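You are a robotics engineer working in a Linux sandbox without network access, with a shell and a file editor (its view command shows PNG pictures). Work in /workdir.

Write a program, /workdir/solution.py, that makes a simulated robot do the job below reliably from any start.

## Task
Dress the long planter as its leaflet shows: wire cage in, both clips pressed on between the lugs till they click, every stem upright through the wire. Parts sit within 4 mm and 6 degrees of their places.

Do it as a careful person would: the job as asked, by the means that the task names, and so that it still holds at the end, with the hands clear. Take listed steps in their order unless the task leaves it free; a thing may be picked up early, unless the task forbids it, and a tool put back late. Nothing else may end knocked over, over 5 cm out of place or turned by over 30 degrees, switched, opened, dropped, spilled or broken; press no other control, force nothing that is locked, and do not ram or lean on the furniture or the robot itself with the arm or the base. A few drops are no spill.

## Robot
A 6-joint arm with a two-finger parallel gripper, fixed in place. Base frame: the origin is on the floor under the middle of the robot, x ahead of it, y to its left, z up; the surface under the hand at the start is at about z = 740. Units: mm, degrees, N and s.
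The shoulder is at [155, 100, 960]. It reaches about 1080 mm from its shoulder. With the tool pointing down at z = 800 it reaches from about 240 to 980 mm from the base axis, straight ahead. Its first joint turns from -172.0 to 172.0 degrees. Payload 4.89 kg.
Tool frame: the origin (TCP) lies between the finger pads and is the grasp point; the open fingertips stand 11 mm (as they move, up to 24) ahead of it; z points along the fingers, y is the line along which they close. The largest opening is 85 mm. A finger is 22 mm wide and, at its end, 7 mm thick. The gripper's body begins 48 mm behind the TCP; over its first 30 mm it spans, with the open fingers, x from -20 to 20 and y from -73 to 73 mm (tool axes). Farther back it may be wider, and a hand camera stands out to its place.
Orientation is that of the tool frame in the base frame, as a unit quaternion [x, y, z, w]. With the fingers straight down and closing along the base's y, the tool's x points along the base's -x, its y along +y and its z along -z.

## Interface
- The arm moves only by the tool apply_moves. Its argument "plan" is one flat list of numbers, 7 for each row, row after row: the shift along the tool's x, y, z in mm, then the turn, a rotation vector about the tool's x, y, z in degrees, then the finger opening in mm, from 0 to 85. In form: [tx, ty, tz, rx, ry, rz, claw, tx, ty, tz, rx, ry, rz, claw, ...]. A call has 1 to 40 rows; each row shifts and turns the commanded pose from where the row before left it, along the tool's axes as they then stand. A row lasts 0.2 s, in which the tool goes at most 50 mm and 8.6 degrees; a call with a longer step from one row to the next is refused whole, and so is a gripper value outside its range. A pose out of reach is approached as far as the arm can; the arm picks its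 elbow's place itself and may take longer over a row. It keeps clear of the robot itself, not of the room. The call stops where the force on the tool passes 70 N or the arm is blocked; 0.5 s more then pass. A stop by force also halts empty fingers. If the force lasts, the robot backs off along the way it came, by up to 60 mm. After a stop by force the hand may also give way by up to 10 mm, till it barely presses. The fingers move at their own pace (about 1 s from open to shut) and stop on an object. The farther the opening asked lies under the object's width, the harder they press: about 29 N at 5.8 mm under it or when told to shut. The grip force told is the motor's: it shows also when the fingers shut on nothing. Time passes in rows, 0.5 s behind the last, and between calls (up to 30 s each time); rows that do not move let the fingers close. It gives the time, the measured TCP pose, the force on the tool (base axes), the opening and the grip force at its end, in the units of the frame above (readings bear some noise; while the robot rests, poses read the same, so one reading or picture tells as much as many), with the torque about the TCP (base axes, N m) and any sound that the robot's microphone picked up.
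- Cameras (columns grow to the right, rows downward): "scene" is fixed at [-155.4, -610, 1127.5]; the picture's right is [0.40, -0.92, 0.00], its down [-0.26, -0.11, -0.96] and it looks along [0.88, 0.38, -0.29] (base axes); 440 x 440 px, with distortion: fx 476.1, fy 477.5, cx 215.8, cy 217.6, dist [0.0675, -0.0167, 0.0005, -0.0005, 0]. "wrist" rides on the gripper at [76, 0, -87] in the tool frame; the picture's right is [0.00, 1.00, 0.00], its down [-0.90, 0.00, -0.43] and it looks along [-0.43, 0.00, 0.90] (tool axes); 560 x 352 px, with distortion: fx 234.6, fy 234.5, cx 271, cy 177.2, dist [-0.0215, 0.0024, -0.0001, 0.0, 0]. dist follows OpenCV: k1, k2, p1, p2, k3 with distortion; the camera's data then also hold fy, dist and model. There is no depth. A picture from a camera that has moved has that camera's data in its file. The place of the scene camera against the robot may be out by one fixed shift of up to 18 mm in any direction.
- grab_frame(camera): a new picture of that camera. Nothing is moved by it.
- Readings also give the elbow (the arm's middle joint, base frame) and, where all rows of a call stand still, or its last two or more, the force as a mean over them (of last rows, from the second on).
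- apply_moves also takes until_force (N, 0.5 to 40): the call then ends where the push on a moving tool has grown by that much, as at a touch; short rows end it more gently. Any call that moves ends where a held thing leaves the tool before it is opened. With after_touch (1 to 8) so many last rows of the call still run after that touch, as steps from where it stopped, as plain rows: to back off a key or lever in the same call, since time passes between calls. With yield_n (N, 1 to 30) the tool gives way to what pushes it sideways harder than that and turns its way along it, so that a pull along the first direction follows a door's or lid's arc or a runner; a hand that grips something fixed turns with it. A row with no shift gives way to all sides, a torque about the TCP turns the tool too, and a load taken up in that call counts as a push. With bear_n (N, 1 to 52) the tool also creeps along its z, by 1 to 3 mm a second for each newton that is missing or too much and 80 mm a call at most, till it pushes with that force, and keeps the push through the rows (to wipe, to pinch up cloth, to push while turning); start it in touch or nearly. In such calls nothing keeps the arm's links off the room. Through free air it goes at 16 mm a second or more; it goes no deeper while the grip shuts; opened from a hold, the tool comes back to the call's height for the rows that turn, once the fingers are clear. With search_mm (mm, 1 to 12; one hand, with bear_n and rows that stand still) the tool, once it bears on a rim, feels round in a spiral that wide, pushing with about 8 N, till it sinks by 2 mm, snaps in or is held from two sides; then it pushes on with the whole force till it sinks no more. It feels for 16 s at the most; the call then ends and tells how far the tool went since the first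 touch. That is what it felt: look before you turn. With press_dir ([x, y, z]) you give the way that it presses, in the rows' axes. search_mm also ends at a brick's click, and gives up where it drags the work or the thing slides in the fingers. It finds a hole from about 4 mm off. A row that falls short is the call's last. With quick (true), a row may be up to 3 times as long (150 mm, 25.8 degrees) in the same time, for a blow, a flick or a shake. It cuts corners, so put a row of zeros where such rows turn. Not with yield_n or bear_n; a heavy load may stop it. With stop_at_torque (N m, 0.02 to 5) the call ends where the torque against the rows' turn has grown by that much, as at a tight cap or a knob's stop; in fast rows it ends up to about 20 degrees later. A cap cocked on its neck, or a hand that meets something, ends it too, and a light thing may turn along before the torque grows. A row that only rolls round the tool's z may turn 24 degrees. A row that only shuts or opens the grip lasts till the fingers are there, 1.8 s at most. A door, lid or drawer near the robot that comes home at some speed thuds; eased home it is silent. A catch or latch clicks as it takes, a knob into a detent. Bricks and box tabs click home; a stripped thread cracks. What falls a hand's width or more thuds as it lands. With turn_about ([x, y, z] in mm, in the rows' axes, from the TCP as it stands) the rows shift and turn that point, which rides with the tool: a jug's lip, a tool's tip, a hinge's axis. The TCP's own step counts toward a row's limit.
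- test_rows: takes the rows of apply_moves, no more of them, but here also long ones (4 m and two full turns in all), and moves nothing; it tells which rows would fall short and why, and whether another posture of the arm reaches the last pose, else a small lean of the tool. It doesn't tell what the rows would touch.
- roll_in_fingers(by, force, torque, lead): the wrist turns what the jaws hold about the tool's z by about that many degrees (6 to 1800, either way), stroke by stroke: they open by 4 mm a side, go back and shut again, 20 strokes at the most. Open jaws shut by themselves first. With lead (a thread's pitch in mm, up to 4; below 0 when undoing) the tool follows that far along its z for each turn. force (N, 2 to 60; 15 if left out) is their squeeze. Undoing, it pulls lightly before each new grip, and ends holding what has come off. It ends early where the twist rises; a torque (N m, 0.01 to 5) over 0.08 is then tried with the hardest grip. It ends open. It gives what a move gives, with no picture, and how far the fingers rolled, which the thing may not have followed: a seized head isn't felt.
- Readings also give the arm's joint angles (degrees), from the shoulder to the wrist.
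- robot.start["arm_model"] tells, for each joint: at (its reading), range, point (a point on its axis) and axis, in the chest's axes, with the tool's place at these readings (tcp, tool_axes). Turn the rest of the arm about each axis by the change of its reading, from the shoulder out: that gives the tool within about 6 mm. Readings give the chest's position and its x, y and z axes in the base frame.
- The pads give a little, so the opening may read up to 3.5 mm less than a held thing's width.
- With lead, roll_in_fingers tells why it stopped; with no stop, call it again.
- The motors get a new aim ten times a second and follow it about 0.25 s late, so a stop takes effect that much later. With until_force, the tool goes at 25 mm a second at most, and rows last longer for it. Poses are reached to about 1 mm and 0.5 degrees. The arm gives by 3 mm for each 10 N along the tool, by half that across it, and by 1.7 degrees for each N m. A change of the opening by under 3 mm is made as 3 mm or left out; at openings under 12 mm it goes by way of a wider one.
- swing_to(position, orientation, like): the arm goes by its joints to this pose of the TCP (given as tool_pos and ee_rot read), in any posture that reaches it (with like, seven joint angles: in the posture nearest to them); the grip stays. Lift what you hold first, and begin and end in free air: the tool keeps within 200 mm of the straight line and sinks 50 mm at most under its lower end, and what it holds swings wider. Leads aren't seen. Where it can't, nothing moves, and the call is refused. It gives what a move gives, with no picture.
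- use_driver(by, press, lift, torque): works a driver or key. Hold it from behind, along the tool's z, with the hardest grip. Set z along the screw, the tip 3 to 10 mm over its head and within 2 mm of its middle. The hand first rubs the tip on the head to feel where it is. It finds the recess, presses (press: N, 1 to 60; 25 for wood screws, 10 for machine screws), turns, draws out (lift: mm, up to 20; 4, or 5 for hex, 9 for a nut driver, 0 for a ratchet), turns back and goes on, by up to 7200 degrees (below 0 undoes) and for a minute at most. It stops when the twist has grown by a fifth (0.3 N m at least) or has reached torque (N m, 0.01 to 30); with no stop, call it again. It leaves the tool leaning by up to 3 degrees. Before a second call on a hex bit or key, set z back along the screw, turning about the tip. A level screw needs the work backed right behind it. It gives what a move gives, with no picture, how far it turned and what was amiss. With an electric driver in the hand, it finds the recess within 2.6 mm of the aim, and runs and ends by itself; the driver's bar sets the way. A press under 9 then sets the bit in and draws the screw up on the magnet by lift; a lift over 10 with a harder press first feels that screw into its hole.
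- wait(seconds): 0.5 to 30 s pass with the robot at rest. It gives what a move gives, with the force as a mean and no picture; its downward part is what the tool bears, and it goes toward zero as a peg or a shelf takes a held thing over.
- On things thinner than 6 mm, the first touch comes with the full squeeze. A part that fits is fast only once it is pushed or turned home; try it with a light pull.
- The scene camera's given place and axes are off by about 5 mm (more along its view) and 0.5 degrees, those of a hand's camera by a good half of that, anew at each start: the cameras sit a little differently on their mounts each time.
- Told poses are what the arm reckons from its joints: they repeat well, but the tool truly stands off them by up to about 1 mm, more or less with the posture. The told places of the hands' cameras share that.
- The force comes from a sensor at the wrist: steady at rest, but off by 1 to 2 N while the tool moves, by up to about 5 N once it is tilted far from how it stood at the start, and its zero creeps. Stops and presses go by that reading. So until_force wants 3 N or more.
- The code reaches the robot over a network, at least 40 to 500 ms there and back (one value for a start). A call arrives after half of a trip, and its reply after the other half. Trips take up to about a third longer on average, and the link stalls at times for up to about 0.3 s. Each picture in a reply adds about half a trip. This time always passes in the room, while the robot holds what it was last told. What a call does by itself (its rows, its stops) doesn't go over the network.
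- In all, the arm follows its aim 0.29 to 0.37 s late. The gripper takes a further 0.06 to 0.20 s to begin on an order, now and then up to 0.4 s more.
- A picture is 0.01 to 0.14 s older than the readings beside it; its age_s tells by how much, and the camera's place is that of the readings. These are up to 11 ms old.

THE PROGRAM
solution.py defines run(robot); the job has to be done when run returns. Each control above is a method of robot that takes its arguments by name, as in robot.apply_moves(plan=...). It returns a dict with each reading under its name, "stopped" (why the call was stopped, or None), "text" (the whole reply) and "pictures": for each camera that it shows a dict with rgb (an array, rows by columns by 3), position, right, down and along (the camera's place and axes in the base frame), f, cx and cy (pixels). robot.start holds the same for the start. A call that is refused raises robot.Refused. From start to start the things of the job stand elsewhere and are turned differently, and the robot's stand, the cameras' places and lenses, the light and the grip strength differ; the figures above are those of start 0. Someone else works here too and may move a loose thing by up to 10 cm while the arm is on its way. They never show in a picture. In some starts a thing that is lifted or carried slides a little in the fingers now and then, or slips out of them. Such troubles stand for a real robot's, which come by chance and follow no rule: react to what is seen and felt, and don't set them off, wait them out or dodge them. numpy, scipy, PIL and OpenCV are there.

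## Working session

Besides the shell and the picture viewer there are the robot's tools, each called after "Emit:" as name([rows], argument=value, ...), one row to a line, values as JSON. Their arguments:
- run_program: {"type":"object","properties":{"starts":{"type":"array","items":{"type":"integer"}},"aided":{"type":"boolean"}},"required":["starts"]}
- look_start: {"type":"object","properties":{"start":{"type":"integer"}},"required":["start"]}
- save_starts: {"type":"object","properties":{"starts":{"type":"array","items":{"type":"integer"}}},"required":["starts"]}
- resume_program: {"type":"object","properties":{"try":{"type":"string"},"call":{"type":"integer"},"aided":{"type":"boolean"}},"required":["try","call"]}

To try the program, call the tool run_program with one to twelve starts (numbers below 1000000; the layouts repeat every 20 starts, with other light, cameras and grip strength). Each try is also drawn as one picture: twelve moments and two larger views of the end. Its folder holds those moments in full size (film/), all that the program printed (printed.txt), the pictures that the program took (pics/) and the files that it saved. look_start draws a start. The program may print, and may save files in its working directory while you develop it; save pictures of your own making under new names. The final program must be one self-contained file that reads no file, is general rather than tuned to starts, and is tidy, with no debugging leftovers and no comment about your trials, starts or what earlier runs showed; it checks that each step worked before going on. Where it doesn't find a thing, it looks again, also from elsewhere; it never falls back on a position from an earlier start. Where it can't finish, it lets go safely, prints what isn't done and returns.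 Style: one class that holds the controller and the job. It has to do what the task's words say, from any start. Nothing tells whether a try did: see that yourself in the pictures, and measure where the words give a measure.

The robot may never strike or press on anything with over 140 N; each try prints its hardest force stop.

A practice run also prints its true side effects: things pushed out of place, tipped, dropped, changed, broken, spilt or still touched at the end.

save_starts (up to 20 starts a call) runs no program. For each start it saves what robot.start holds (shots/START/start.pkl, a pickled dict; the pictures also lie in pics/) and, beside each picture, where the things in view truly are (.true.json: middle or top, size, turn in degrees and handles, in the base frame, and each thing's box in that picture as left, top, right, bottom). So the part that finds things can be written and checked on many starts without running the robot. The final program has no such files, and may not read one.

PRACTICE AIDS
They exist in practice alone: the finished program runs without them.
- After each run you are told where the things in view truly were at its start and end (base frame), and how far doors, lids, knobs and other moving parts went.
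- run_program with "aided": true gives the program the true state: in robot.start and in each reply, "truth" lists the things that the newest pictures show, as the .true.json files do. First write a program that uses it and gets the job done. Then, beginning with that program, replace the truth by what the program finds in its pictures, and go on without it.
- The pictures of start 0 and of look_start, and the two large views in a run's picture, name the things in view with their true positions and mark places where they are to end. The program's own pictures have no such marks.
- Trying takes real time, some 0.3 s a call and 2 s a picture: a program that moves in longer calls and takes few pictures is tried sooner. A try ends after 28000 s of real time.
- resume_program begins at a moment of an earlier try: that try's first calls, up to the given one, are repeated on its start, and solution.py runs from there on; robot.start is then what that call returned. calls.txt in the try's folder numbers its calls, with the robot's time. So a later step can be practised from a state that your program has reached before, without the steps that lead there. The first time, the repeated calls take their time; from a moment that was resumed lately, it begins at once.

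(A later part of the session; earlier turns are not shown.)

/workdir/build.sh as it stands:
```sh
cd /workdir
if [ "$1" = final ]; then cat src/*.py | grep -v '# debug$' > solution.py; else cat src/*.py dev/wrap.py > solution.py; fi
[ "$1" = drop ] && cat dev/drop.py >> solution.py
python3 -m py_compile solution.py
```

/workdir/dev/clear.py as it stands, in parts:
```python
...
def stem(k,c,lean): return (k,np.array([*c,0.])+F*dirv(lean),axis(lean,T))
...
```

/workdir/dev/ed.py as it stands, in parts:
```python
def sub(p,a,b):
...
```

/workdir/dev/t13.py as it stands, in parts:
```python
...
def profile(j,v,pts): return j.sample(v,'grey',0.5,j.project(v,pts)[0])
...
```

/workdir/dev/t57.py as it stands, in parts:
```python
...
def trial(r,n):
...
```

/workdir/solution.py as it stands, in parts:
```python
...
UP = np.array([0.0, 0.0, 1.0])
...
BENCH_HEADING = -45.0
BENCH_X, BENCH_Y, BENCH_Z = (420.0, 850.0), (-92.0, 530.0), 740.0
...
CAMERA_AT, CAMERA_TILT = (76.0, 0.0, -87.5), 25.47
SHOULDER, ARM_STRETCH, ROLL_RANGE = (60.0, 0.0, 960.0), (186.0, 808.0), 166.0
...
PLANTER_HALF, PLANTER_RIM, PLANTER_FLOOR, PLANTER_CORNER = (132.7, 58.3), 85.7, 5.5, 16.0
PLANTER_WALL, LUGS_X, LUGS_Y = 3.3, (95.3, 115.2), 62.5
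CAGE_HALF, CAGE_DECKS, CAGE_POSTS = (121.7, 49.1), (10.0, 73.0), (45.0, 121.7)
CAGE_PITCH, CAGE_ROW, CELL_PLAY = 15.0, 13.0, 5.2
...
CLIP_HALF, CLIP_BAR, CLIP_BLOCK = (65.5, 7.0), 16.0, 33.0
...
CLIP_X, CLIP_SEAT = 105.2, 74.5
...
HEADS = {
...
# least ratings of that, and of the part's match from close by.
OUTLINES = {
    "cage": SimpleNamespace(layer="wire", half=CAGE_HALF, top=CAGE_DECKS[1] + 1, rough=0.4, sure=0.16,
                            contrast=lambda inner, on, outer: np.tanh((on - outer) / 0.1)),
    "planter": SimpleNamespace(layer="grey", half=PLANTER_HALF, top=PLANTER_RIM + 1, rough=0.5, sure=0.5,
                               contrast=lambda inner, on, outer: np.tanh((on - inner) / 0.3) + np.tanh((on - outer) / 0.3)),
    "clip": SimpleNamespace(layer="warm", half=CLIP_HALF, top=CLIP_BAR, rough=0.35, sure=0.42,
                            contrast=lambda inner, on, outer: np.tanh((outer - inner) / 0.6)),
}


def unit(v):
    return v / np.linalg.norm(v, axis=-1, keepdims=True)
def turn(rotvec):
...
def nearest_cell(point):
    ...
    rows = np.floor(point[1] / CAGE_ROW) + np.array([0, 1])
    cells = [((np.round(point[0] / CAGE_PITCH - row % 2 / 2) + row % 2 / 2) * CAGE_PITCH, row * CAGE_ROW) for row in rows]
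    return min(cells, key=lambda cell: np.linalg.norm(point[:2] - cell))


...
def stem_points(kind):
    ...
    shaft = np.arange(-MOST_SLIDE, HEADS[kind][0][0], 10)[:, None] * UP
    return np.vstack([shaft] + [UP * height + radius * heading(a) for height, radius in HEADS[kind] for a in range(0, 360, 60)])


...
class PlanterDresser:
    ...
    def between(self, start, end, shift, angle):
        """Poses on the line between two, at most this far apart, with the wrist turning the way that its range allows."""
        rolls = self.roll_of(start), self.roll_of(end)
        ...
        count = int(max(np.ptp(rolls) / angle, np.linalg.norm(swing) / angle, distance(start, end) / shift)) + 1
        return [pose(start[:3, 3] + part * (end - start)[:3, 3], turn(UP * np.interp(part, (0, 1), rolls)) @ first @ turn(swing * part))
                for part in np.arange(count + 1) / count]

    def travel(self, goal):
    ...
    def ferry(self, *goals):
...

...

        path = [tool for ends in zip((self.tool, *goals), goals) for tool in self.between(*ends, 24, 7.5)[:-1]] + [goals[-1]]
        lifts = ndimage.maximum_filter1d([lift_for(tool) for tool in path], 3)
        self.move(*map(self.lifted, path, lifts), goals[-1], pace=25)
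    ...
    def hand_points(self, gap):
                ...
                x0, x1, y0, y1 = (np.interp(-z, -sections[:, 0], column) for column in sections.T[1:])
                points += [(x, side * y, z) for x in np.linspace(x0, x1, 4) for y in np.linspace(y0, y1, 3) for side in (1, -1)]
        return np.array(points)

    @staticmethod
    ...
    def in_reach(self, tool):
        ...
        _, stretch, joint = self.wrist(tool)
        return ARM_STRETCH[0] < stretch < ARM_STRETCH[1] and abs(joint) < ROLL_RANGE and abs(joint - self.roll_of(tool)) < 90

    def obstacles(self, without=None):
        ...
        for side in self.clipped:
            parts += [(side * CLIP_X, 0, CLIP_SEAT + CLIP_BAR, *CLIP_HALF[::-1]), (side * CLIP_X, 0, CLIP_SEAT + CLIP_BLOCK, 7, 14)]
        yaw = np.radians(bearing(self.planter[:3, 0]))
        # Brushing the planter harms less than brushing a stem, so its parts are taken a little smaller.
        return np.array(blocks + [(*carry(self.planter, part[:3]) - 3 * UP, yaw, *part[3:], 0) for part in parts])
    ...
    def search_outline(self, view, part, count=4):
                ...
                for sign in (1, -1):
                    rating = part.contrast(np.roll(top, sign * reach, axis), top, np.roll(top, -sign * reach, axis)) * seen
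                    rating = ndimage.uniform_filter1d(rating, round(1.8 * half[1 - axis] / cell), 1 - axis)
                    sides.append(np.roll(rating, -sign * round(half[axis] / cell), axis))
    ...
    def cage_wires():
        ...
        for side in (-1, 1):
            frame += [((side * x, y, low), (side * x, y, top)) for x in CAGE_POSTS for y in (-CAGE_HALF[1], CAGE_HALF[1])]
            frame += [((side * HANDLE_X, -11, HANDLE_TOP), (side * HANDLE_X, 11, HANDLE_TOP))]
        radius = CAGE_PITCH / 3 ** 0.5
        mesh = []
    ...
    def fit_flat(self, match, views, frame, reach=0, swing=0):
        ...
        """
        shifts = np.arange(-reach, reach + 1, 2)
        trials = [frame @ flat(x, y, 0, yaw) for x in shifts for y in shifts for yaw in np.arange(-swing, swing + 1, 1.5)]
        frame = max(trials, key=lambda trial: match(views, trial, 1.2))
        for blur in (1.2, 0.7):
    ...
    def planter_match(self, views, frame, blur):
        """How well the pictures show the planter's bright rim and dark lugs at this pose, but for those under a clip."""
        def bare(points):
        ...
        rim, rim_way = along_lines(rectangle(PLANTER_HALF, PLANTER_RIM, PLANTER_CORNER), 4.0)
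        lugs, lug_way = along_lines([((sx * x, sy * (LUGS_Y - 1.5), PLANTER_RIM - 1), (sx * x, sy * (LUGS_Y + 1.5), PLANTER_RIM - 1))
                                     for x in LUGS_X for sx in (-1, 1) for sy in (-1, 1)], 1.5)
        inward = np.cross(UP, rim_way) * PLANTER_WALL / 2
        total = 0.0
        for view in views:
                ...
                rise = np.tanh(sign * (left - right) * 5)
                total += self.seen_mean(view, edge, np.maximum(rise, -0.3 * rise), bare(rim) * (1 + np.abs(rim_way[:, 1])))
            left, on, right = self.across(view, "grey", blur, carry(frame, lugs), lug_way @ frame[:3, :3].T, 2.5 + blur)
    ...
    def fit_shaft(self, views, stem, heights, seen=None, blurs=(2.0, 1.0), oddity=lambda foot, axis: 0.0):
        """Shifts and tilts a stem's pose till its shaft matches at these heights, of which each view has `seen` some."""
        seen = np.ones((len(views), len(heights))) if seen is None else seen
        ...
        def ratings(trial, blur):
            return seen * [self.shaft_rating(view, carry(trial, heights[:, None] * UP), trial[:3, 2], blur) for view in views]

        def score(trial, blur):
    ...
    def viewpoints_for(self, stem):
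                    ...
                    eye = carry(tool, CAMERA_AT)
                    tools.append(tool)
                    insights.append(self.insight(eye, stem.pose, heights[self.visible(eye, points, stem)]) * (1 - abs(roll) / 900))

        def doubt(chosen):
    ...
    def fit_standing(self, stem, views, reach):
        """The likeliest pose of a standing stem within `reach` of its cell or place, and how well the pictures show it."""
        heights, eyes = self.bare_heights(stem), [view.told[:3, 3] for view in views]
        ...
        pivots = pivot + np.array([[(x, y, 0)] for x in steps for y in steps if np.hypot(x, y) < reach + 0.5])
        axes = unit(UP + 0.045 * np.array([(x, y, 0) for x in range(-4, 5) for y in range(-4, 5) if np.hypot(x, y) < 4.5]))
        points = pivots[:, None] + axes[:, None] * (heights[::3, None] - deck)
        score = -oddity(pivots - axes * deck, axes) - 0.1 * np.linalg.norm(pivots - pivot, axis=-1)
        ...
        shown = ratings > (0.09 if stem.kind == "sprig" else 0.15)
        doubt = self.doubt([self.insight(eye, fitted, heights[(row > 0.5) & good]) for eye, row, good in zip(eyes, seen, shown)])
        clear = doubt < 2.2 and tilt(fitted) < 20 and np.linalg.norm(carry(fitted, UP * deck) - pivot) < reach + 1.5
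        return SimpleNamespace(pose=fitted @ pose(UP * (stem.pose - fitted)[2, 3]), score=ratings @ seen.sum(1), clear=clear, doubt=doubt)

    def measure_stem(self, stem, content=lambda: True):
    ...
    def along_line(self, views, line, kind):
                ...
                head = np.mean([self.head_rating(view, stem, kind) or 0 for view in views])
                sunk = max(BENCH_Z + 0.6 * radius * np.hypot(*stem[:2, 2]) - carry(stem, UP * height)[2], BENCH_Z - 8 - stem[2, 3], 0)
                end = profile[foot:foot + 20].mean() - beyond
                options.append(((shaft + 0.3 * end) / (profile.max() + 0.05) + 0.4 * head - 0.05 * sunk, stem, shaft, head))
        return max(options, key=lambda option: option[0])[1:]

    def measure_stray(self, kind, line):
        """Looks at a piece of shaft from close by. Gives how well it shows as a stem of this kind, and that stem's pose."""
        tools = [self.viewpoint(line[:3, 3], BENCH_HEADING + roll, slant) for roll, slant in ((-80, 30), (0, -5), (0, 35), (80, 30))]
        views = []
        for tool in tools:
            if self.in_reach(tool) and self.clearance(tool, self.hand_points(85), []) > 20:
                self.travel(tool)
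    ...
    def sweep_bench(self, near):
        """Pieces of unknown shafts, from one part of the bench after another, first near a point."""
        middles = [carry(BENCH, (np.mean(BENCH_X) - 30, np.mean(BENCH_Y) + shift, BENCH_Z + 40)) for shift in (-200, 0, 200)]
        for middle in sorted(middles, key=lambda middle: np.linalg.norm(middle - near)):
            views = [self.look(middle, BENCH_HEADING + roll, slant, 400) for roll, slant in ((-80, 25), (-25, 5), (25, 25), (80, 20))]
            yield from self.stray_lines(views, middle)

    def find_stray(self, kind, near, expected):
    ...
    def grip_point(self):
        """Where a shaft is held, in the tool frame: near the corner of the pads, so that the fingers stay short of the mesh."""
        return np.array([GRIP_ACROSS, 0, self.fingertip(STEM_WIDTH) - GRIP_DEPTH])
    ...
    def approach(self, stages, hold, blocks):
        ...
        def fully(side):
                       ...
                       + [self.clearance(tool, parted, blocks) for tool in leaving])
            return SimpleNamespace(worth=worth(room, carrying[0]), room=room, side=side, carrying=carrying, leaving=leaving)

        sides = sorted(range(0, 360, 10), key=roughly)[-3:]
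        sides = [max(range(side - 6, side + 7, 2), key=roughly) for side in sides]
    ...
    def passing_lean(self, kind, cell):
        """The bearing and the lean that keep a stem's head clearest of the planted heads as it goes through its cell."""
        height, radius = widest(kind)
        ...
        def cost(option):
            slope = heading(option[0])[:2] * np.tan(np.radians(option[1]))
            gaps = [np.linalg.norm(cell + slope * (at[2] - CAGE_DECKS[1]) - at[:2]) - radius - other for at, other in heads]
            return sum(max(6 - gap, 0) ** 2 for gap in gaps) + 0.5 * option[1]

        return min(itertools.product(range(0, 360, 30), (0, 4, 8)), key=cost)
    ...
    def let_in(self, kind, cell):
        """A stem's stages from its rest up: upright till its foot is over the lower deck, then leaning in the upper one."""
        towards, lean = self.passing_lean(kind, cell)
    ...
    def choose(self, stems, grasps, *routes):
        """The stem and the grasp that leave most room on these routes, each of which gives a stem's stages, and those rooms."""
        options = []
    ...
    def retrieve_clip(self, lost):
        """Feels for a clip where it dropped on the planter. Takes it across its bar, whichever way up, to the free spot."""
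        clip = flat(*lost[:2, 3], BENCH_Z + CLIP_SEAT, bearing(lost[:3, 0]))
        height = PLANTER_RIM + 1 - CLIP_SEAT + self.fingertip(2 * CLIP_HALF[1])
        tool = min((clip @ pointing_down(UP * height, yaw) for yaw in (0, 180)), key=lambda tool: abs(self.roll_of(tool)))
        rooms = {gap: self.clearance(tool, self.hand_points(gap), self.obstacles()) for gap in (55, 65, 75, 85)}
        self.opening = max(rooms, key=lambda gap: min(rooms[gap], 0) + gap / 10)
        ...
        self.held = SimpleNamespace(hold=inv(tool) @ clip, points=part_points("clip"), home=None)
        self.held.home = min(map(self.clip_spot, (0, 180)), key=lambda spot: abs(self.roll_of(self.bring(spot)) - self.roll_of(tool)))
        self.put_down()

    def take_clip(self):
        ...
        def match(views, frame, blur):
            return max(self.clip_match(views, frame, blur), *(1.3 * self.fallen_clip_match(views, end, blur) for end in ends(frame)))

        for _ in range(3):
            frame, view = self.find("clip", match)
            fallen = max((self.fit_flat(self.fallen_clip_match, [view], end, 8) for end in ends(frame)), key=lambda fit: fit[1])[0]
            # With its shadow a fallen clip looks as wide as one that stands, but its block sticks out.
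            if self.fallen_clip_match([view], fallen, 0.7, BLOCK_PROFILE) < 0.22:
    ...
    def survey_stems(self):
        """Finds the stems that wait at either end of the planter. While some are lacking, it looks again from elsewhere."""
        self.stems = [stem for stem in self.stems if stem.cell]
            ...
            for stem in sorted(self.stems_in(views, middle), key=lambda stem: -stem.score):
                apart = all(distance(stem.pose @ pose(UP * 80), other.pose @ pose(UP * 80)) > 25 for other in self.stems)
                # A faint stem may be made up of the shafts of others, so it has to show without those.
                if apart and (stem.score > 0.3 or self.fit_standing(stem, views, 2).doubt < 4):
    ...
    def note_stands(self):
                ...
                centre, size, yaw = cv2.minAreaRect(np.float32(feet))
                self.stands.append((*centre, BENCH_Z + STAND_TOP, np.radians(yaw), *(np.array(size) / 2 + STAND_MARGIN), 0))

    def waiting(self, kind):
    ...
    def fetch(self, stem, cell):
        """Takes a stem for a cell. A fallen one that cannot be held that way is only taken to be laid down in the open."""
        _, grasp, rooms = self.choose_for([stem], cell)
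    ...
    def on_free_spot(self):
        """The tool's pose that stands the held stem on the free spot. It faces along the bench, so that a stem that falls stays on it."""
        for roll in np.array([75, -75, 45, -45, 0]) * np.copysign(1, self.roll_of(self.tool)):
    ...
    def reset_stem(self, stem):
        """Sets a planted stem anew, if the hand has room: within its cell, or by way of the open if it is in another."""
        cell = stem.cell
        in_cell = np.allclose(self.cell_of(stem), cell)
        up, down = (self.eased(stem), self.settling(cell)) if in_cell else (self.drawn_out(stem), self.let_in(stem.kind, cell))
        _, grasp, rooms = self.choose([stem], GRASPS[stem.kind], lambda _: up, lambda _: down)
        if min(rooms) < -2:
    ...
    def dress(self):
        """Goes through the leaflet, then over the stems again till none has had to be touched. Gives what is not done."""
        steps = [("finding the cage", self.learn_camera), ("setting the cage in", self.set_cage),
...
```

```bash
cd /workdir && cat dev/ed.py && cat > /tmp/tidy.py <<'EOF'
exec(open('/workdir/dev/ed.py').read())
sub(10, '''OUTLINES = {
    "cage": SimpleNamespace(layer="wire", half=CAGE_HALF, top=CAGE_DECKS[1] + 1, rough=0.4, sure=0.16,
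                            contrast=lambda inner, on, outer: np.tanh((on - outer) / 0.1)),
    "planter": SimpleNamespace(layer="grey", half=PLANTER_HALF, top=PLANTER_RIM + 1, rough=0.5, sure=0.5,
                               contrast=lambda inner, on, outer: np.tanh((on - inner) / 0.3) + np.tanh((on - outer) / 0.3)),
    "clip": SimpleNamespace(layer="warm", half=CLIP_HALF, top=CLIP_BAR, rough=0.35, sure=0.42,
                            contrast=lambda inner, on, outer: np.tanh((outer - inner) / 0.6)),
}''', '''OUTLINES = {
    "cage": SimpleNamespace(
        layer="wire", half=CAGE_HALF, top=CAGE_DECKS[1] + 1, rough=0.4, sure=0.16,
        contrast=lambda inner, on, outer: np.tanh((on - outer) / 0.1)),
    "planter": SimpleNamespace(
        layer="grey", half=PLANTER_HALF, top=PLANTER_RIM + 1, rough=0.5, sure=0.5,
        contrast=lambda inner, on, outer: np.tanh((on - inner) / 0.3) + np.tanh((on - outer) / 0.3)),
    "clip": SimpleNamespace(
        layer="warm", half=CLIP_HALF, top=CLIP_BAR, rough=0.35, sure=0.42,
        contrast=lambda inner, on, outer: np.tanh((outer - inner) / 0.6)),
}''')
sub(10, '''    cells = [((np.round(point[0] / CAGE_PITCH - row % 2 / 2) + row % 2 / 2) * CAGE_PITCH, row * CAGE_ROW) for row in rows]
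''', '''    columns = np.round(point[0] / CAGE_PITCH - rows % 2 / 2) + rows % 2 / 2
    cells = zip(columns * CAGE_PITCH, rows * CAGE_ROW)
''')
sub(10, '''    return np.vstack([shaft] + [UP * height + radius * heading(a) for height, radius in HEADS[kind] for a in range(0, 360, 60)])
''', '''    head = [UP * height + radius * heading(a) for height, radius in HEADS[kind] for a in range(0, 360, 60)]
    return np.vstack([shaft, head])
''')
sub(20, '''"""Poses on the line between two, at most this far apart, with the wrist turning the way that its range allows."""''',
 '''"""Poses on the line between two, at most this far apart. The wrist turns the way that its range allows."""''')
sub(20, '''        return [pose(start[:3, 3] + part * (end - start)[:3, 3], turn(UP * np.interp(part, (0, 1), rolls)) @ first @ turn(swing * part))
''', '''        return [pose(start[:3, 3] + part * (end - start)[:3, 3],
                     turn(UP * np.interp(part, (0, 1), rolls)) @ first @ turn(swing * part))
''')
sub(20, '''        path = [tool for ends in zip((self.tool, *goals), goals) for tool in self.between(*ends, 24, 7.5)[:-1]] + [goals[-1]]
''', '''        legs = [self.between(start, end, 24, 7.5) for start, end in zip((self.tool, *goals), goals)]
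        path = [tool for leg in legs for tool in leg[:-1]] + [goals[-1]]
''')
sub(20, '''                points += [(x, side * y, z) for x in np.linspace(x0, x1, 4) for y in np.linspace(y0, y1, 3) for side in (1, -1)]
''', '''                points += [(x, side * y, z)
                           for x in np.linspace(x0, x1, 4) for y in np.linspace(y0, y1, 3) for side in (1, -1)]
''')
sub(20, '''        return ARM_STRETCH[0] < stretch < ARM_STRETCH[1] and abs(joint) < ROLL_RANGE and abs(joint - self.roll_of(tool)) < 90
''', '''        turns_there = abs(joint) < ROLL_RANGE and abs(joint - self.roll_of(tool)) < 90
        return ARM_STRETCH[0] < stretch < ARM_STRETCH[1] and turns_there
''')
sub(20, '''            parts += [(side * CLIP_X, 0, CLIP_SEAT + CLIP_BAR, *CLIP_HALF[::-1]), (side * CLIP_X, 0, CLIP_SEAT + CLIP_BLOCK, 7, 14)]
''', '''            parts += [(side * CLIP_X, 0, CLIP_SEAT + CLIP_BAR, *CLIP_HALF[::-1]),
                      (side * CLIP_X, 0, CLIP_SEAT + CLIP_BLOCK, 7, 14)]
''')
sub(30, '''                    rating = part.contrast(np.roll(top, sign * reach, axis), top, np.roll(top, -sign * reach, axis)) * seen
''', '''                    inner, outer = np.roll(top, sign * reach, axis), np.roll(top, -sign * reach, axis)
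                    rating = part.contrast(inner, top, outer) * seen
''')
sub(40, '''            frame += [((side * x, y, low), (side * x, y, top)) for x in CAGE_POSTS for y in (-CAGE_HALF[1], CAGE_HALF[1])]
''', '''            frame += [((side * x, y, low), (side * x, y, top))
                      for x in CAGE_POSTS for y in (-CAGE_HALF[1], CAGE_HALF[1])]
''')
sub(40, '''        shifts = np.arange(-reach, reach + 1, 2)
        trials = [frame @ flat(x, y, 0, yaw) for x in shifts for y in shifts for yaw in np.arange(-swing, swing + 1, 1.5)]
''', '''        shifts, yaws = np.arange(-reach, reach + 1, 2), np.arange(-swing, swing + 1, 1.5)
        trials = [frame @ flat(x, y, 0, yaw) for x in shifts for y in shifts for yaw in yaws]
''')
sub(40, '''"""How well the pictures show the planter's bright rim and dark lugs at this pose, but for those under a clip."""''',
 '''"""How well the pictures show the planter's bright rim and dark lugs at this pose, where no clip hides them."""''')
sub(40, '''        lugs, lug_way = along_lines([((sx * x, sy * (LUGS_Y - 1.5), PLANTER_RIM - 1), (sx * x, sy * (LUGS_Y + 1.5), PLANTER_RIM - 1))
''', '''        lugs, lug_way = along_lines([[(sx * x, sy * y, PLANTER_RIM - 1) for y in (LUGS_Y - 1.5, LUGS_Y + 1.5)]
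''')
sub(40, '''        inward = np.cross(UP, rim_way) * PLANTER_WALL / 2
''', '''        inward, weights = np.cross(UP, rim_way) * PLANTER_WALL / 2, bare(rim) * (1 + np.abs(rim_way[:, 1]))
''')
sub(40, '''np.maximum(rise, -0.3 * rise), bare(rim) * (1 + np.abs(rim_way[:, 1])))''', '''np.maximum(rise, -0.3 * rise), weights)''')
sub(50, '''"""Shifts and tilts a stem's pose till its shaft matches at these heights, of which each view has `seen` some."""''',
 '''"""Shifts and tilts a stem's pose till its shaft matches at those heights that each view has `seen`."""''')
sub(50, '''            return seen * [self.shaft_rating(view, carry(trial, heights[:, None] * UP), trial[:3, 2], blur) for view in views]
''', '''            points = carry(trial, heights[:, None] * UP)
            return seen * [self.shaft_rating(view, points, trial[:3, 2], blur) for view in views]
''')
sub(50, '''                    tools.append(tool)
                    insights.append(self.insight(eye, stem.pose, heights[self.visible(eye, points, stem)]) * (1 - abs(roll) / 900))
''', '''                    seen = heights[self.visible(eye, points, stem)]
                    tools.append(tool)
                    insights.append(self.insight(eye, stem.pose, seen) * (1 - abs(roll) / 900))
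''')
sub(50, '''"""The likeliest pose of a standing stem within `reach` of its cell or place, and how well the pictures show it."""''',
 '''"""The likeliest pose of a standing stem within `reach` of its cell or place, and how well it shows."""''')
sub(50, '''        axes = unit(UP + 0.045 * np.array([(x, y, 0) for x in range(-4, 5) for y in range(-4, 5) if np.hypot(x, y) < 4.5]))
''', '''        leans = [(x, y, 0) for x in range(-4, 5) for y in range(-4, 5) if np.hypot(x, y) < 4.5]
        axes = unit(UP + 0.045 * np.array(leans))
''')
sub(50, '''        doubt = self.doubt([self.insight(eye, fitted, heights[(row > 0.5) & good]) for eye, row, good in zip(eyes, seen, shown)])
''', '''        doubt = self.doubt([self.insight(eye, fitted, heights[(row > 0.5) & good])
                            for eye, row, good in zip(eyes, seen, shown)])
''')
sub(50, '''        return SimpleNamespace(pose=fitted @ pose(UP * (stem.pose - fitted)[2, 3]), score=ratings @ seen.sum(1), clear=clear, doubt=doubt)
''', '''        fitted = fitted @ pose(UP * (stem.pose - fitted)[2, 3])
        return SimpleNamespace(pose=fitted, score=ratings @ seen.sum(1), clear=clear, doubt=doubt)
''')
sub(55, '''                sunk = max(BENCH_Z + 0.6 * radius * np.hypot(*stem[:2, 2]) - carry(stem, UP * height)[2], BENCH_Z - 8 - stem[2, 3], 0)
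                end = profile[foot:foot + 20].mean() - beyond
                options.append(((shaft + 0.3 * end) / (profile.max() + 0.05) + 0.4 * head - 0.05 * sunk, stem, shaft, head))
''', '''                underside = carry(stem, UP * height)[2] - 0.6 * radius * np.hypot(*stem[:2, 2])
                sunk = max(BENCH_Z - underside, BENCH_Z - 8 - stem[2, 3], 0)
                end = profile[foot:foot + 20].mean() - beyond
                worth = (shaft + 0.3 * end) / (profile.max() + 0.05) + 0.4 * head - 0.05 * sunk
                options.append((worth, stem, shaft, head))
''')
sub(55, '''"""Looks at a piece of shaft from close by. Gives how well it shows as a stem of this kind, and that stem's pose."""
        tools = [self.viewpoint(line[:3, 3], BENCH_HEADING + roll, slant) for roll, slant in ((-80, 30), (0, -5), (0, 35), (80, 30))]
        views = []
        for tool in tools:
''', '''"""Looks closely at a piece of shaft. Gives how well it shows as a stem of this kind, and that stem's pose."""
        views = []
        for roll, slant in ((-80, 30), (0, -5), (0, 35), (80, 30)):
            tool = self.viewpoint(line[:3, 3], BENCH_HEADING + roll, slant)
''')
sub(55, '''        middles = [carry(BENCH, (np.mean(BENCH_X) - 30, np.mean(BENCH_Y) + shift, BENCH_Z + 40)) for shift in (-200, 0, 200)]
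''', '''        middles = [carry(BENCH, (np.mean(BENCH_X) - 30, np.mean(BENCH_Y) + y, BENCH_Z + 40)) for y in (-200, 0, 200)]
''')
sub(55, '''            views = [self.look(middle, BENCH_HEADING + roll, slant, 400) for roll, slant in ((-80, 25), (-25, 5), (25, 25), (80, 20))]
''', '''            views = [self.look(middle, BENCH_HEADING + roll, slant, 400)
                     for roll, slant in ((-80, 25), (-25, 5), (25, 25), (80, 20))]
''')
sub(60, '''"""Where a shaft is held, in the tool frame: near the corner of the pads, so that the fingers stay short of the mesh."""''',
 '''"""Where a shaft is held, in the tool frame: near the pads' corner, so that they stay short of the mesh."""''')
sub(60, '''            return SimpleNamespace(worth=worth(room, carrying[0]), room=room, side=side, carrying=carrying, leaving=leaving)
''', '''            return SimpleNamespace(worth=worth(room, carrying[0]), room=room, side=side,
                                   carrying=carrying, leaving=leaving)
''')
sub(60, '''"""The bearing and the lean that keep a stem's head clearest of the planted heads as it goes through its cell."""''',
 '''"""The bearing and the lean that keep a stem's head clearest of the planted heads as it goes in."""''')
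sub(60, '''            gaps = [np.linalg.norm(cell + slope * (at[2] - CAGE_DECKS[1]) - at[:2]) - radius - other for at, other in heads]
''', '''            gaps = [np.linalg.norm(cell + slope * (at[2] - CAGE_DECKS[1]) - at[:2]) - radius - other
                    for at, other in heads]
''')
sub(60, '''"""A stem's stages from its rest up: upright till its foot is over the lower deck, then leaning in the upper one."""''',
 '''"""A stem's stages from its rest up: upright till its foot is over the lower deck, then leaning."""''')
sub(60, '''"""The stem and the grasp that leave most room on these routes, each of which gives a stem's stages, and those rooms."""''',
 '''"""The stem and the grasp that leave most room on these routes, and those rooms. A route gives stages."""''')
sub(70, '''"""Feels for a clip where it dropped on the planter. Takes it across its bar, whichever way up, to the free spot."""''',
 '''"""Feels for a clip where it dropped on the planter, and takes it across its bar to the free spot."""''')
sub(70, '''        tool = min((clip @ pointing_down(UP * height, yaw) for yaw in (0, 180)), key=lambda tool: abs(self.roll_of(tool)))
''', '''        tools = [clip @ pointing_down(UP * height, yaw) for yaw in (0, 180)]
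        tool = min(tools, key=lambda tool: abs(self.roll_of(tool)))
''')
sub(70, '''        self.held.home = min(map(self.clip_spot, (0, 180)), key=lambda spot: abs(self.roll_of(self.bring(spot)) - self.roll_of(tool)))
''', '''        self.held.home = min(map(self.clip_spot, (0, 180)),
                             key=lambda spot: abs(self.roll_of(self.bring(spot)) - self.roll_of(tool)))
''')
sub(70, '''            return max(self.clip_match(views, frame, blur), *(1.3 * self.fallen_clip_match(views, end, blur) for end in ends(frame)))
''', '''            lying = max(self.fallen_clip_match(views, end, blur) for end in ends(frame))
            return max(self.clip_match(views, frame, blur), 1.3 * lying)
''')
sub(70, '''            fallen = max((self.fit_flat(self.fallen_clip_match, [view], end, 8) for end in ends(frame)), key=lambda fit: fit[1])[0]
''', '''            fits = [self.fit_flat(self.fallen_clip_match, [view], end, 8) for end in ends(frame)]
            fallen = max(fits, key=lambda fit: fit[1])[0]
''')
sub(80, '''"""Finds the stems that wait at either end of the planter. While some are lacking, it looks again from elsewhere."""''',
 '''"""Finds the stems that wait at either end of the planter. While some lack, it looks again from elsewhere."""''')
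sub(80, '''                apart = all(distance(stem.pose @ pose(UP * 80), other.pose @ pose(UP * 80)) > 25 for other in self.stems)
''', '''                midway = pose(UP * 80)
                apart = all(distance(stem.pose @ midway, other.pose @ midway) > 25 for other in self.stems)
''')
sub(80, '''                self.stands.append((*centre, BENCH_Z + STAND_TOP, np.radians(yaw), *(np.array(size) / 2 + STAND_MARGIN), 0))
''', '''                half = np.array(size) / 2 + STAND_MARGIN
                self.stands.append((*centre, BENCH_Z + STAND_TOP, np.radians(yaw), *half, 0))
''')
sub(80, '''"""Takes a stem for a cell. A fallen one that cannot be held that way is only taken to be laid down in the open."""''',
 '''"""Takes a stem for a cell. A fallen one that cannot be held that way is taken to be laid down in the open."""''')
sub(80, '''"""The tool's pose that stands the held stem on the free spot. It faces along the bench, so that a stem that falls stays on it."""''',
 '''"""The tool's pose that stands the held stem on the free spot, such that it would fall along the bench."""''')
sub(80, '''"""Sets a planted stem anew, if the hand has room: within its cell, or by way of the open if it is in another."""''',
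 '''"""Sets a planted stem anew, if the hand has room: within its cell, or by way of the open from another."""''')
sub(80, '''        up, down = (self.eased(stem), self.settling(cell)) if in_cell else (self.drawn_out(stem), self.let_in(stem.kind, cell))
''', '''        up = self.eased(stem) if in_cell else self.drawn_out(stem)
        down = self.settling(cell) if in_cell else self.let_in(stem.kind, cell)
''')
sub(90, '''"""Goes through the leaflet, then over the stems again till none has had to be touched. Gives what is not done."""''',
 '''"""Goes through the leaflet, then over the stems again till none had to be touched. Gives what is not done."""''')
EOF
python3 /tmp/tidy.py && sh build.sh final && awk 'length>120' solution.py; grep -n -B1 -A1 '^$' solution.py | awk 'prev=="" && $0 ~ /:$/ {print}' | head -0; python3 - <<'EOF'
import re,ast
s=open('/workdir/solution.py').read()
t=ast.parse(s)
names=[n.id for n in ast.walk(t) if isinstance(n,ast.Name) and isinstance(n.ctx,ast.Store) and n.id.isupper()]
for n in set(names):
    if len(re.findall(r'\b'+n+r'\b',s))<2: print('unused',n)
for f in ast.walk(t):
    if isinstance(f,ast.FunctionDef):
        if len(re.findall(r'\b'+f.name+r'\b',s))<2: print('unused def',f.name)
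        st={n.id for n in ast.walk(f) if isinstance(n,ast.Name) and isinstance(n.ctx,ast.Store)}|{a.arg for a in f.args.args}
        ld={n.id for n in ast.walk(f) if isinstance(n,ast.Name) and isinstance(n.ctx,ast.Load)}
        u=st-ld-{'_','self'}
        if u: print('unused local',f.name,u)
L=s.split('\n')
for i in range(2,len(L)):
    if L[i-1]=='' and L[i-2]=='' and L[i].startswith('    '): print('double blank',i,L[i])
    if L[i].startswith('    # -----') and L[i-1]!='': print('no blank before',i)
print(len(L))
EOF
```

```text
def sub(p,a,b):
    p='/workdir/src/'+[f for f in __import__('os').listdir('/workdir/src') if f.startswith(str(p))][0]
    s=open(p).read(); assert s.count(a)==1,(p,a,s.count(a)); open(p,'w').write(s.replace(a,b))
unused MOUNT
unused def __init__
no blank before 668
double blank 893     # ------------------------------------------------------------------ finding a fallen stem
1628
```

```bash
cd /workdir && grep -n "MOUNT\|CAMERA_TILT" src/*.py dev/*.py | head -20; tail -c 200 src/40_parts.py | cat -A | tail -3; head -2 src/50_stems.py; tail -3 src/50_stems.py | cat -A; head -3 src/55_stray.py; cat dev/wrap.py; sed -n 1,40p dev/lg.py
```

```text
src/10_head.py:26:CAMERA_AT, CAMERA_TILT = (76.0, 0.0, -87.5), 25.47
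src/10_head.py:230:MOUNT = pose(CAMERA_AT, turn((0, -CAMERA_TILT, 0)) @ turn(UP * 90))
dev/t10.py:3:S=load('runs/011_start1'); v=blank().make_view(S[0]); print(inv(pose(S[0]['tp'],S[0]['tR']))@v.told-MOUNT, pointing_down((0,0,0),-45)[:3,:3]-S[0]['tR'])
dev/t13.py:7:            j=state(e); v=j.make_view(pic(r,e['n'])); P=j.planter; tool=v.told@inv(MOUNT)
dev/t15.py:7:            j=state(e); p=pic(r,e['n']); v=j.make_view(p); T=v.told@inv(MOUNT); S=T@j.held
dev/t16.py:6:            j=state(e); p=pic(r,e['n']); v=j.make_view(p); T=v.told@inv(MOUNT); j.clipped=[1,-1] if e['n']>68 else [1] if e['n']>51 else []
dev/t19.py:9:            p=pic(r,e['n']); v=j.make_view(p); T=v.told@inv(MOUNT)
dev/t20.py:10:        else: st=min(j.waiting,key=lambda w:sum(np.linalg.norm(np.cross(unit(carry(w.pose,UP*90)-v.told[:3,3]),unit((v.told@inv(MOUNT))[:3,:3]@turn((0,-14,0))@UP))) for v in V))
dev/t22.py:10:            d=json.load(open(P[e['n']][:-3]+'json')); T=toolof(L[i-1]); C=T@MOUNT
dev/t23.py:22:    F,s=j.fit_flat(j.cage_match,[v],B); print('%d r%d %.2f %s'%(e['n'],j.roll_of(v.told@inv(MOUNT)),s,(inv(B)@F)[:2,3].round(1)),end='; ')
dev/t26.py:6:    S=v.told@inv(MOUNT)@j0.held.hold if n==137 else Sm
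dev/t33.py:8:            c=carry(inv(T@MOUNT),p); d+=np.linalg.norm(c[:2]/c[2]-(0,-.2))
dev/t36.py:11:        p=carry(st.pose,UP*j.bare_heights(st).mean()); return sum(np.linalg.norm((lambda c:c[:2]/c[2])(carry(inv(T@MOUNT),p))-(0,-.2)) for T in tools)
or x, z in line] for line in profile], 2.0)$
        clip = frame @ ON_ITS_SIDE$
        return self.dark_within(views, carry(clip, points), tangents @ clip[:3, :3].T, 1 + np.abs(tangents[:, 2]), blur)$
    # ------------------------------------------------------------------ finding stems

                other.pose = fit.pose if fit.clear else other.pose$
        return views$
$

    # ------------------------------------------------------------------ finding a fallen stem



import pickle, sys, traceback, time
CAP = 900
class Enough(BaseException): pass
class Spy:
    def __init__(s, robot):
        s.r = robot; s.start = robot.start; s.Refused = robot.Refused; s.log = []; s.job = None; s.t0 = time.time()
    def __getattr__(s, name):
        def call(**k):
            if len(s.log) >= CAP or time.time() - s.t0 > 2700: raise Enough()
            d = getattr(s.r, name)(**k)
            f = sys._getframe(1); names = []
            while f and f.f_code.co_name != 'run': names.append(f.f_code.co_name); f = f.f_back
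            e = {x: d.get(x) for x in ('stopped', 'time_s', 'tool_pos', 'ee_rot', 'force', 'wrist_torque', 'finger_gap', 'truth')}
            e.update(n=len(s.log) + 1, call=name, where='<'.join(names), heard=[x for x in d['text'].split('\n') if 'heard' in x], opts={a: b for a, b in k.items() if a != 'plan'}, real=time.time() - s.t0)
            j = s.job
            if j: e['state'] = pickle.dumps({k: getattr(j, k) for k in 'mount_error planter cage spare stems stands clipped tool aim gap opening held astray'.split()})
            s.log.append(e)
            return d
        return call
def run(robot):
    import builtins, io
    np.set_printoptions(suppress=True, precision=1, linewidth=200)
    spy = Spy(robot); job = PlanterDresser(spy); spy.job = job
    out = io.StringIO(); globals()['print'] = lambda *a, **k: builtins.print(*a, **k, file=out)
    try: job.run()
    except Enough: print('CAP')
    except Exception: print(traceback.format_exc()[-700:])
    finally:
        pickle.dump(spy.log, open('log.pkl', 'wb')); open('out.txt', 'w').write(out.getvalue())
        builtins.print(out.getvalue().strip().split('\n')[-1][-200:], len(spy.log), 'calls', job.reply['time_s'], 'cpu %.0f real %.0f' % (time.process_time(), time.time() - spy.t0))
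exec(open('/workdir/dev/h.py').read())
import json
from PIL import Image
@functools.cache
def LOG(r): return pickle.load(open(f'/workdir/runs/{r}/log.pkl','rb'))
def toolof(e): return pose(e['tool_pos'],Rotation.from_quat(e['ee_rot']).as_matrix())
@functools.cache
def PICS(r):
    fs=sorted(glob.glob(f'/workdir/runs/{r}/pics/*_wrist.png'),key=lambda f:int(f.split('/')[-1].split('_')[0])); ns=[e['n'] for e in LOG(r) if e['call']=='grab_frame']
    return dict(zip(ns,fs[len(fs)-len(ns):]))
def pic(r,n):
    f=PICS(r)[n]
    d=json.load(open(f[:-3]+'json')); d['rgb']=np.array(Image.open(f).convert('RGB')); return d
def state(e):
    j=blank(); j.wires=j.cage_wires(); j.__dict__.update(pickle.loads(e['state'])); return j
def sheet(ims,cols,path='/workdir/v/a.png'):
    ims=list(ims); ims+= [np.zeros_like(ims[0])]*(-len(ims)%cols)
    cv2.imwrite(path,np.vstack([np.hstack(ims[i:i+cols]) for i in range(0,len(ims),cols)]))
def label(im,t):
    im=np.ascontiguousarray(im); cv2.putText(im,t,(4,14),0,.5,(0,255,255),1,cv2.LINE_AA); return im
def show(items,sc=1,cols=3,crop=None):
    o=[]
    for r,n in items:
        im=pic(r,n)['rgb'][...,::-1]
        if crop: im=im[crop[1]:crop[3],crop[0]:crop[2]]
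        o.append(label(cv2.resize(im,None,fx=sc,fy=sc,interpolation=cv2.INTER_CUBIC),f'{r} {n}'))
    sheet(o,cols)
def dump(r,a=0,b=9999,what=None):
    for e in LOG(r):
        if a<=e['n']<=b:
            o='%3d %-38s'%(e['n'],e['where'].replace('attempt<','').replace('move<','')[:38])
            if e['tool_pos']:
                T=toolof(e); o+=' uvz %6.1f %6.1f %6.1f r%4.0f s%3.0f F%s g%.1f %s %s'%(*carry(inv(BENCH),T[:3,3]),PlanterDresser.roll_of(T),180-tilt(T),np.round(e['force']).astype(int),e['finger_gap'],(e['stopped'] or '')[:60],''.join(e['heard']))
            if what and e['truth']:
                o+=' '+' '.join('%s y%d t%d'%(np.round(carry(inv(BENCH),t['centre'])).astype(int),t['yaw'],t['tilt']) for t in e['truth'] if what in t['name'])
            print(o)
if __name__=='__main__' and len(sys.argv)>1 and sys.argv[0].endswith('lg.py'):
    a=sys.argv
    if a[1]=='d': dump(a[2],int(a[3]),int(a[4]),a[5] if len(a)>5 else None)
    if a[1]=='s': show([(x.split(':')[0],int(n)) for x in a[2].split() for n in x.split(':')[1].split(',')],float(a[3]),int(a[4]),eval(a[5]) if len(a)>5 else None)
```

```bash
cd /workdir && cat > /tmp/e.py <<'EOF'
exec(open('/workdir/dev/ed.py').read())
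sub(10,'CAMERA_AT, CAMERA_TILT = (76.0, 0.0, -87.5), 25.47\n','CAMERA_AT = (76.0, 0.0, -87.5)\n')
sub(10,'MOUNT = pose(CAMERA_AT, turn((0, -CAMERA_TILT, 0)) @ turn(UP * 90))\n','')
p='/workdir/src/50_stems.py'; s=open(p).read(); open(p,'w').write('\n'+s.rstrip('\n')+'\n')
EOF
python3 /tmp/e.py; cat dev/h.py; echo "MOUNT = pose(CAMERA_AT, turn((0, -25.47, 0)) @ turn(UP * 90))" >> dev/h.py; sh build.sh final; grep -c "" solution.py; grep -n "debug" solution.py; cp solution.py final_032.py; python3 - <<'EOF'
import numpy as np, importlib.util
def load(p):
    sp=importlib.util.spec_from_file_location('m',p); m=importlib.util.module_from_spec(sp); sp.loader.exec_module(m); return m
import glob
open('/tmp/old.py','w').write(''.join(open(f).read() for f in sorted(glob.glob('/workdir/src_031/*.py'))))
a,b=load('/tmp/old.py'),load('/workdir/solution.py')
r=np.random.default_rng(0)
print(all(np.allclose(a.nearest_cell(p),b.nearest_cell(p)) for p in r.uniform(-100,100,(500,3))), all(np.allclose(a.stem_points(k),b.stem_points(k)) for k in a.HEADS))
EOF
```

```text
import sys,glob,pickle,time,os
sys.path.insert(0,'/workdir/dev')
src=''.join(open(f).read() for f in sorted(glob.glob('/workdir/src/*.py')))
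exec(compile(src,'sol','exec'),globals())
np.set_printoptions(suppress=True,precision=2,linewidth=200)
def load(r): return pickle.load(open(r+'/shots.pkl','rb'))
def blank():
    j=PlanterDresser.__new__(PlanterDresser); j.mount_error=np.eye(4); j.clipped=[]; j.stands=[]; j.stems=[]; j.held=None; return j
def tr(p,n): return [t for t in p['truth'] if n in t['name']]
def err(F,t): return np.r_[F[:2,3]-t['centre'][:2],wrap(bearing(F[:3,0])-t['yaw'],180)]
SS=(1,2,3,4,5,6,8,9,11,13,15,19)
def draw(j,view,rgb,pts,sc=3,col=(0,0,255)):
    im=cv2.resize(np.ascontiguousarray(rgb[...,::-1]),None,fx=sc,fy=sc,interpolation=cv2.INTER_CUBIC) if rgb.shape[1]==560 else rgb
    for q in j.project(view,pts)[0].reshape(-1,2): cv2.circle(im,tuple(np.int32(((q+.5)*sc-.5)*16)),12,col,-1,cv2.LINE_AA,4)
    return im
1626
True True
```

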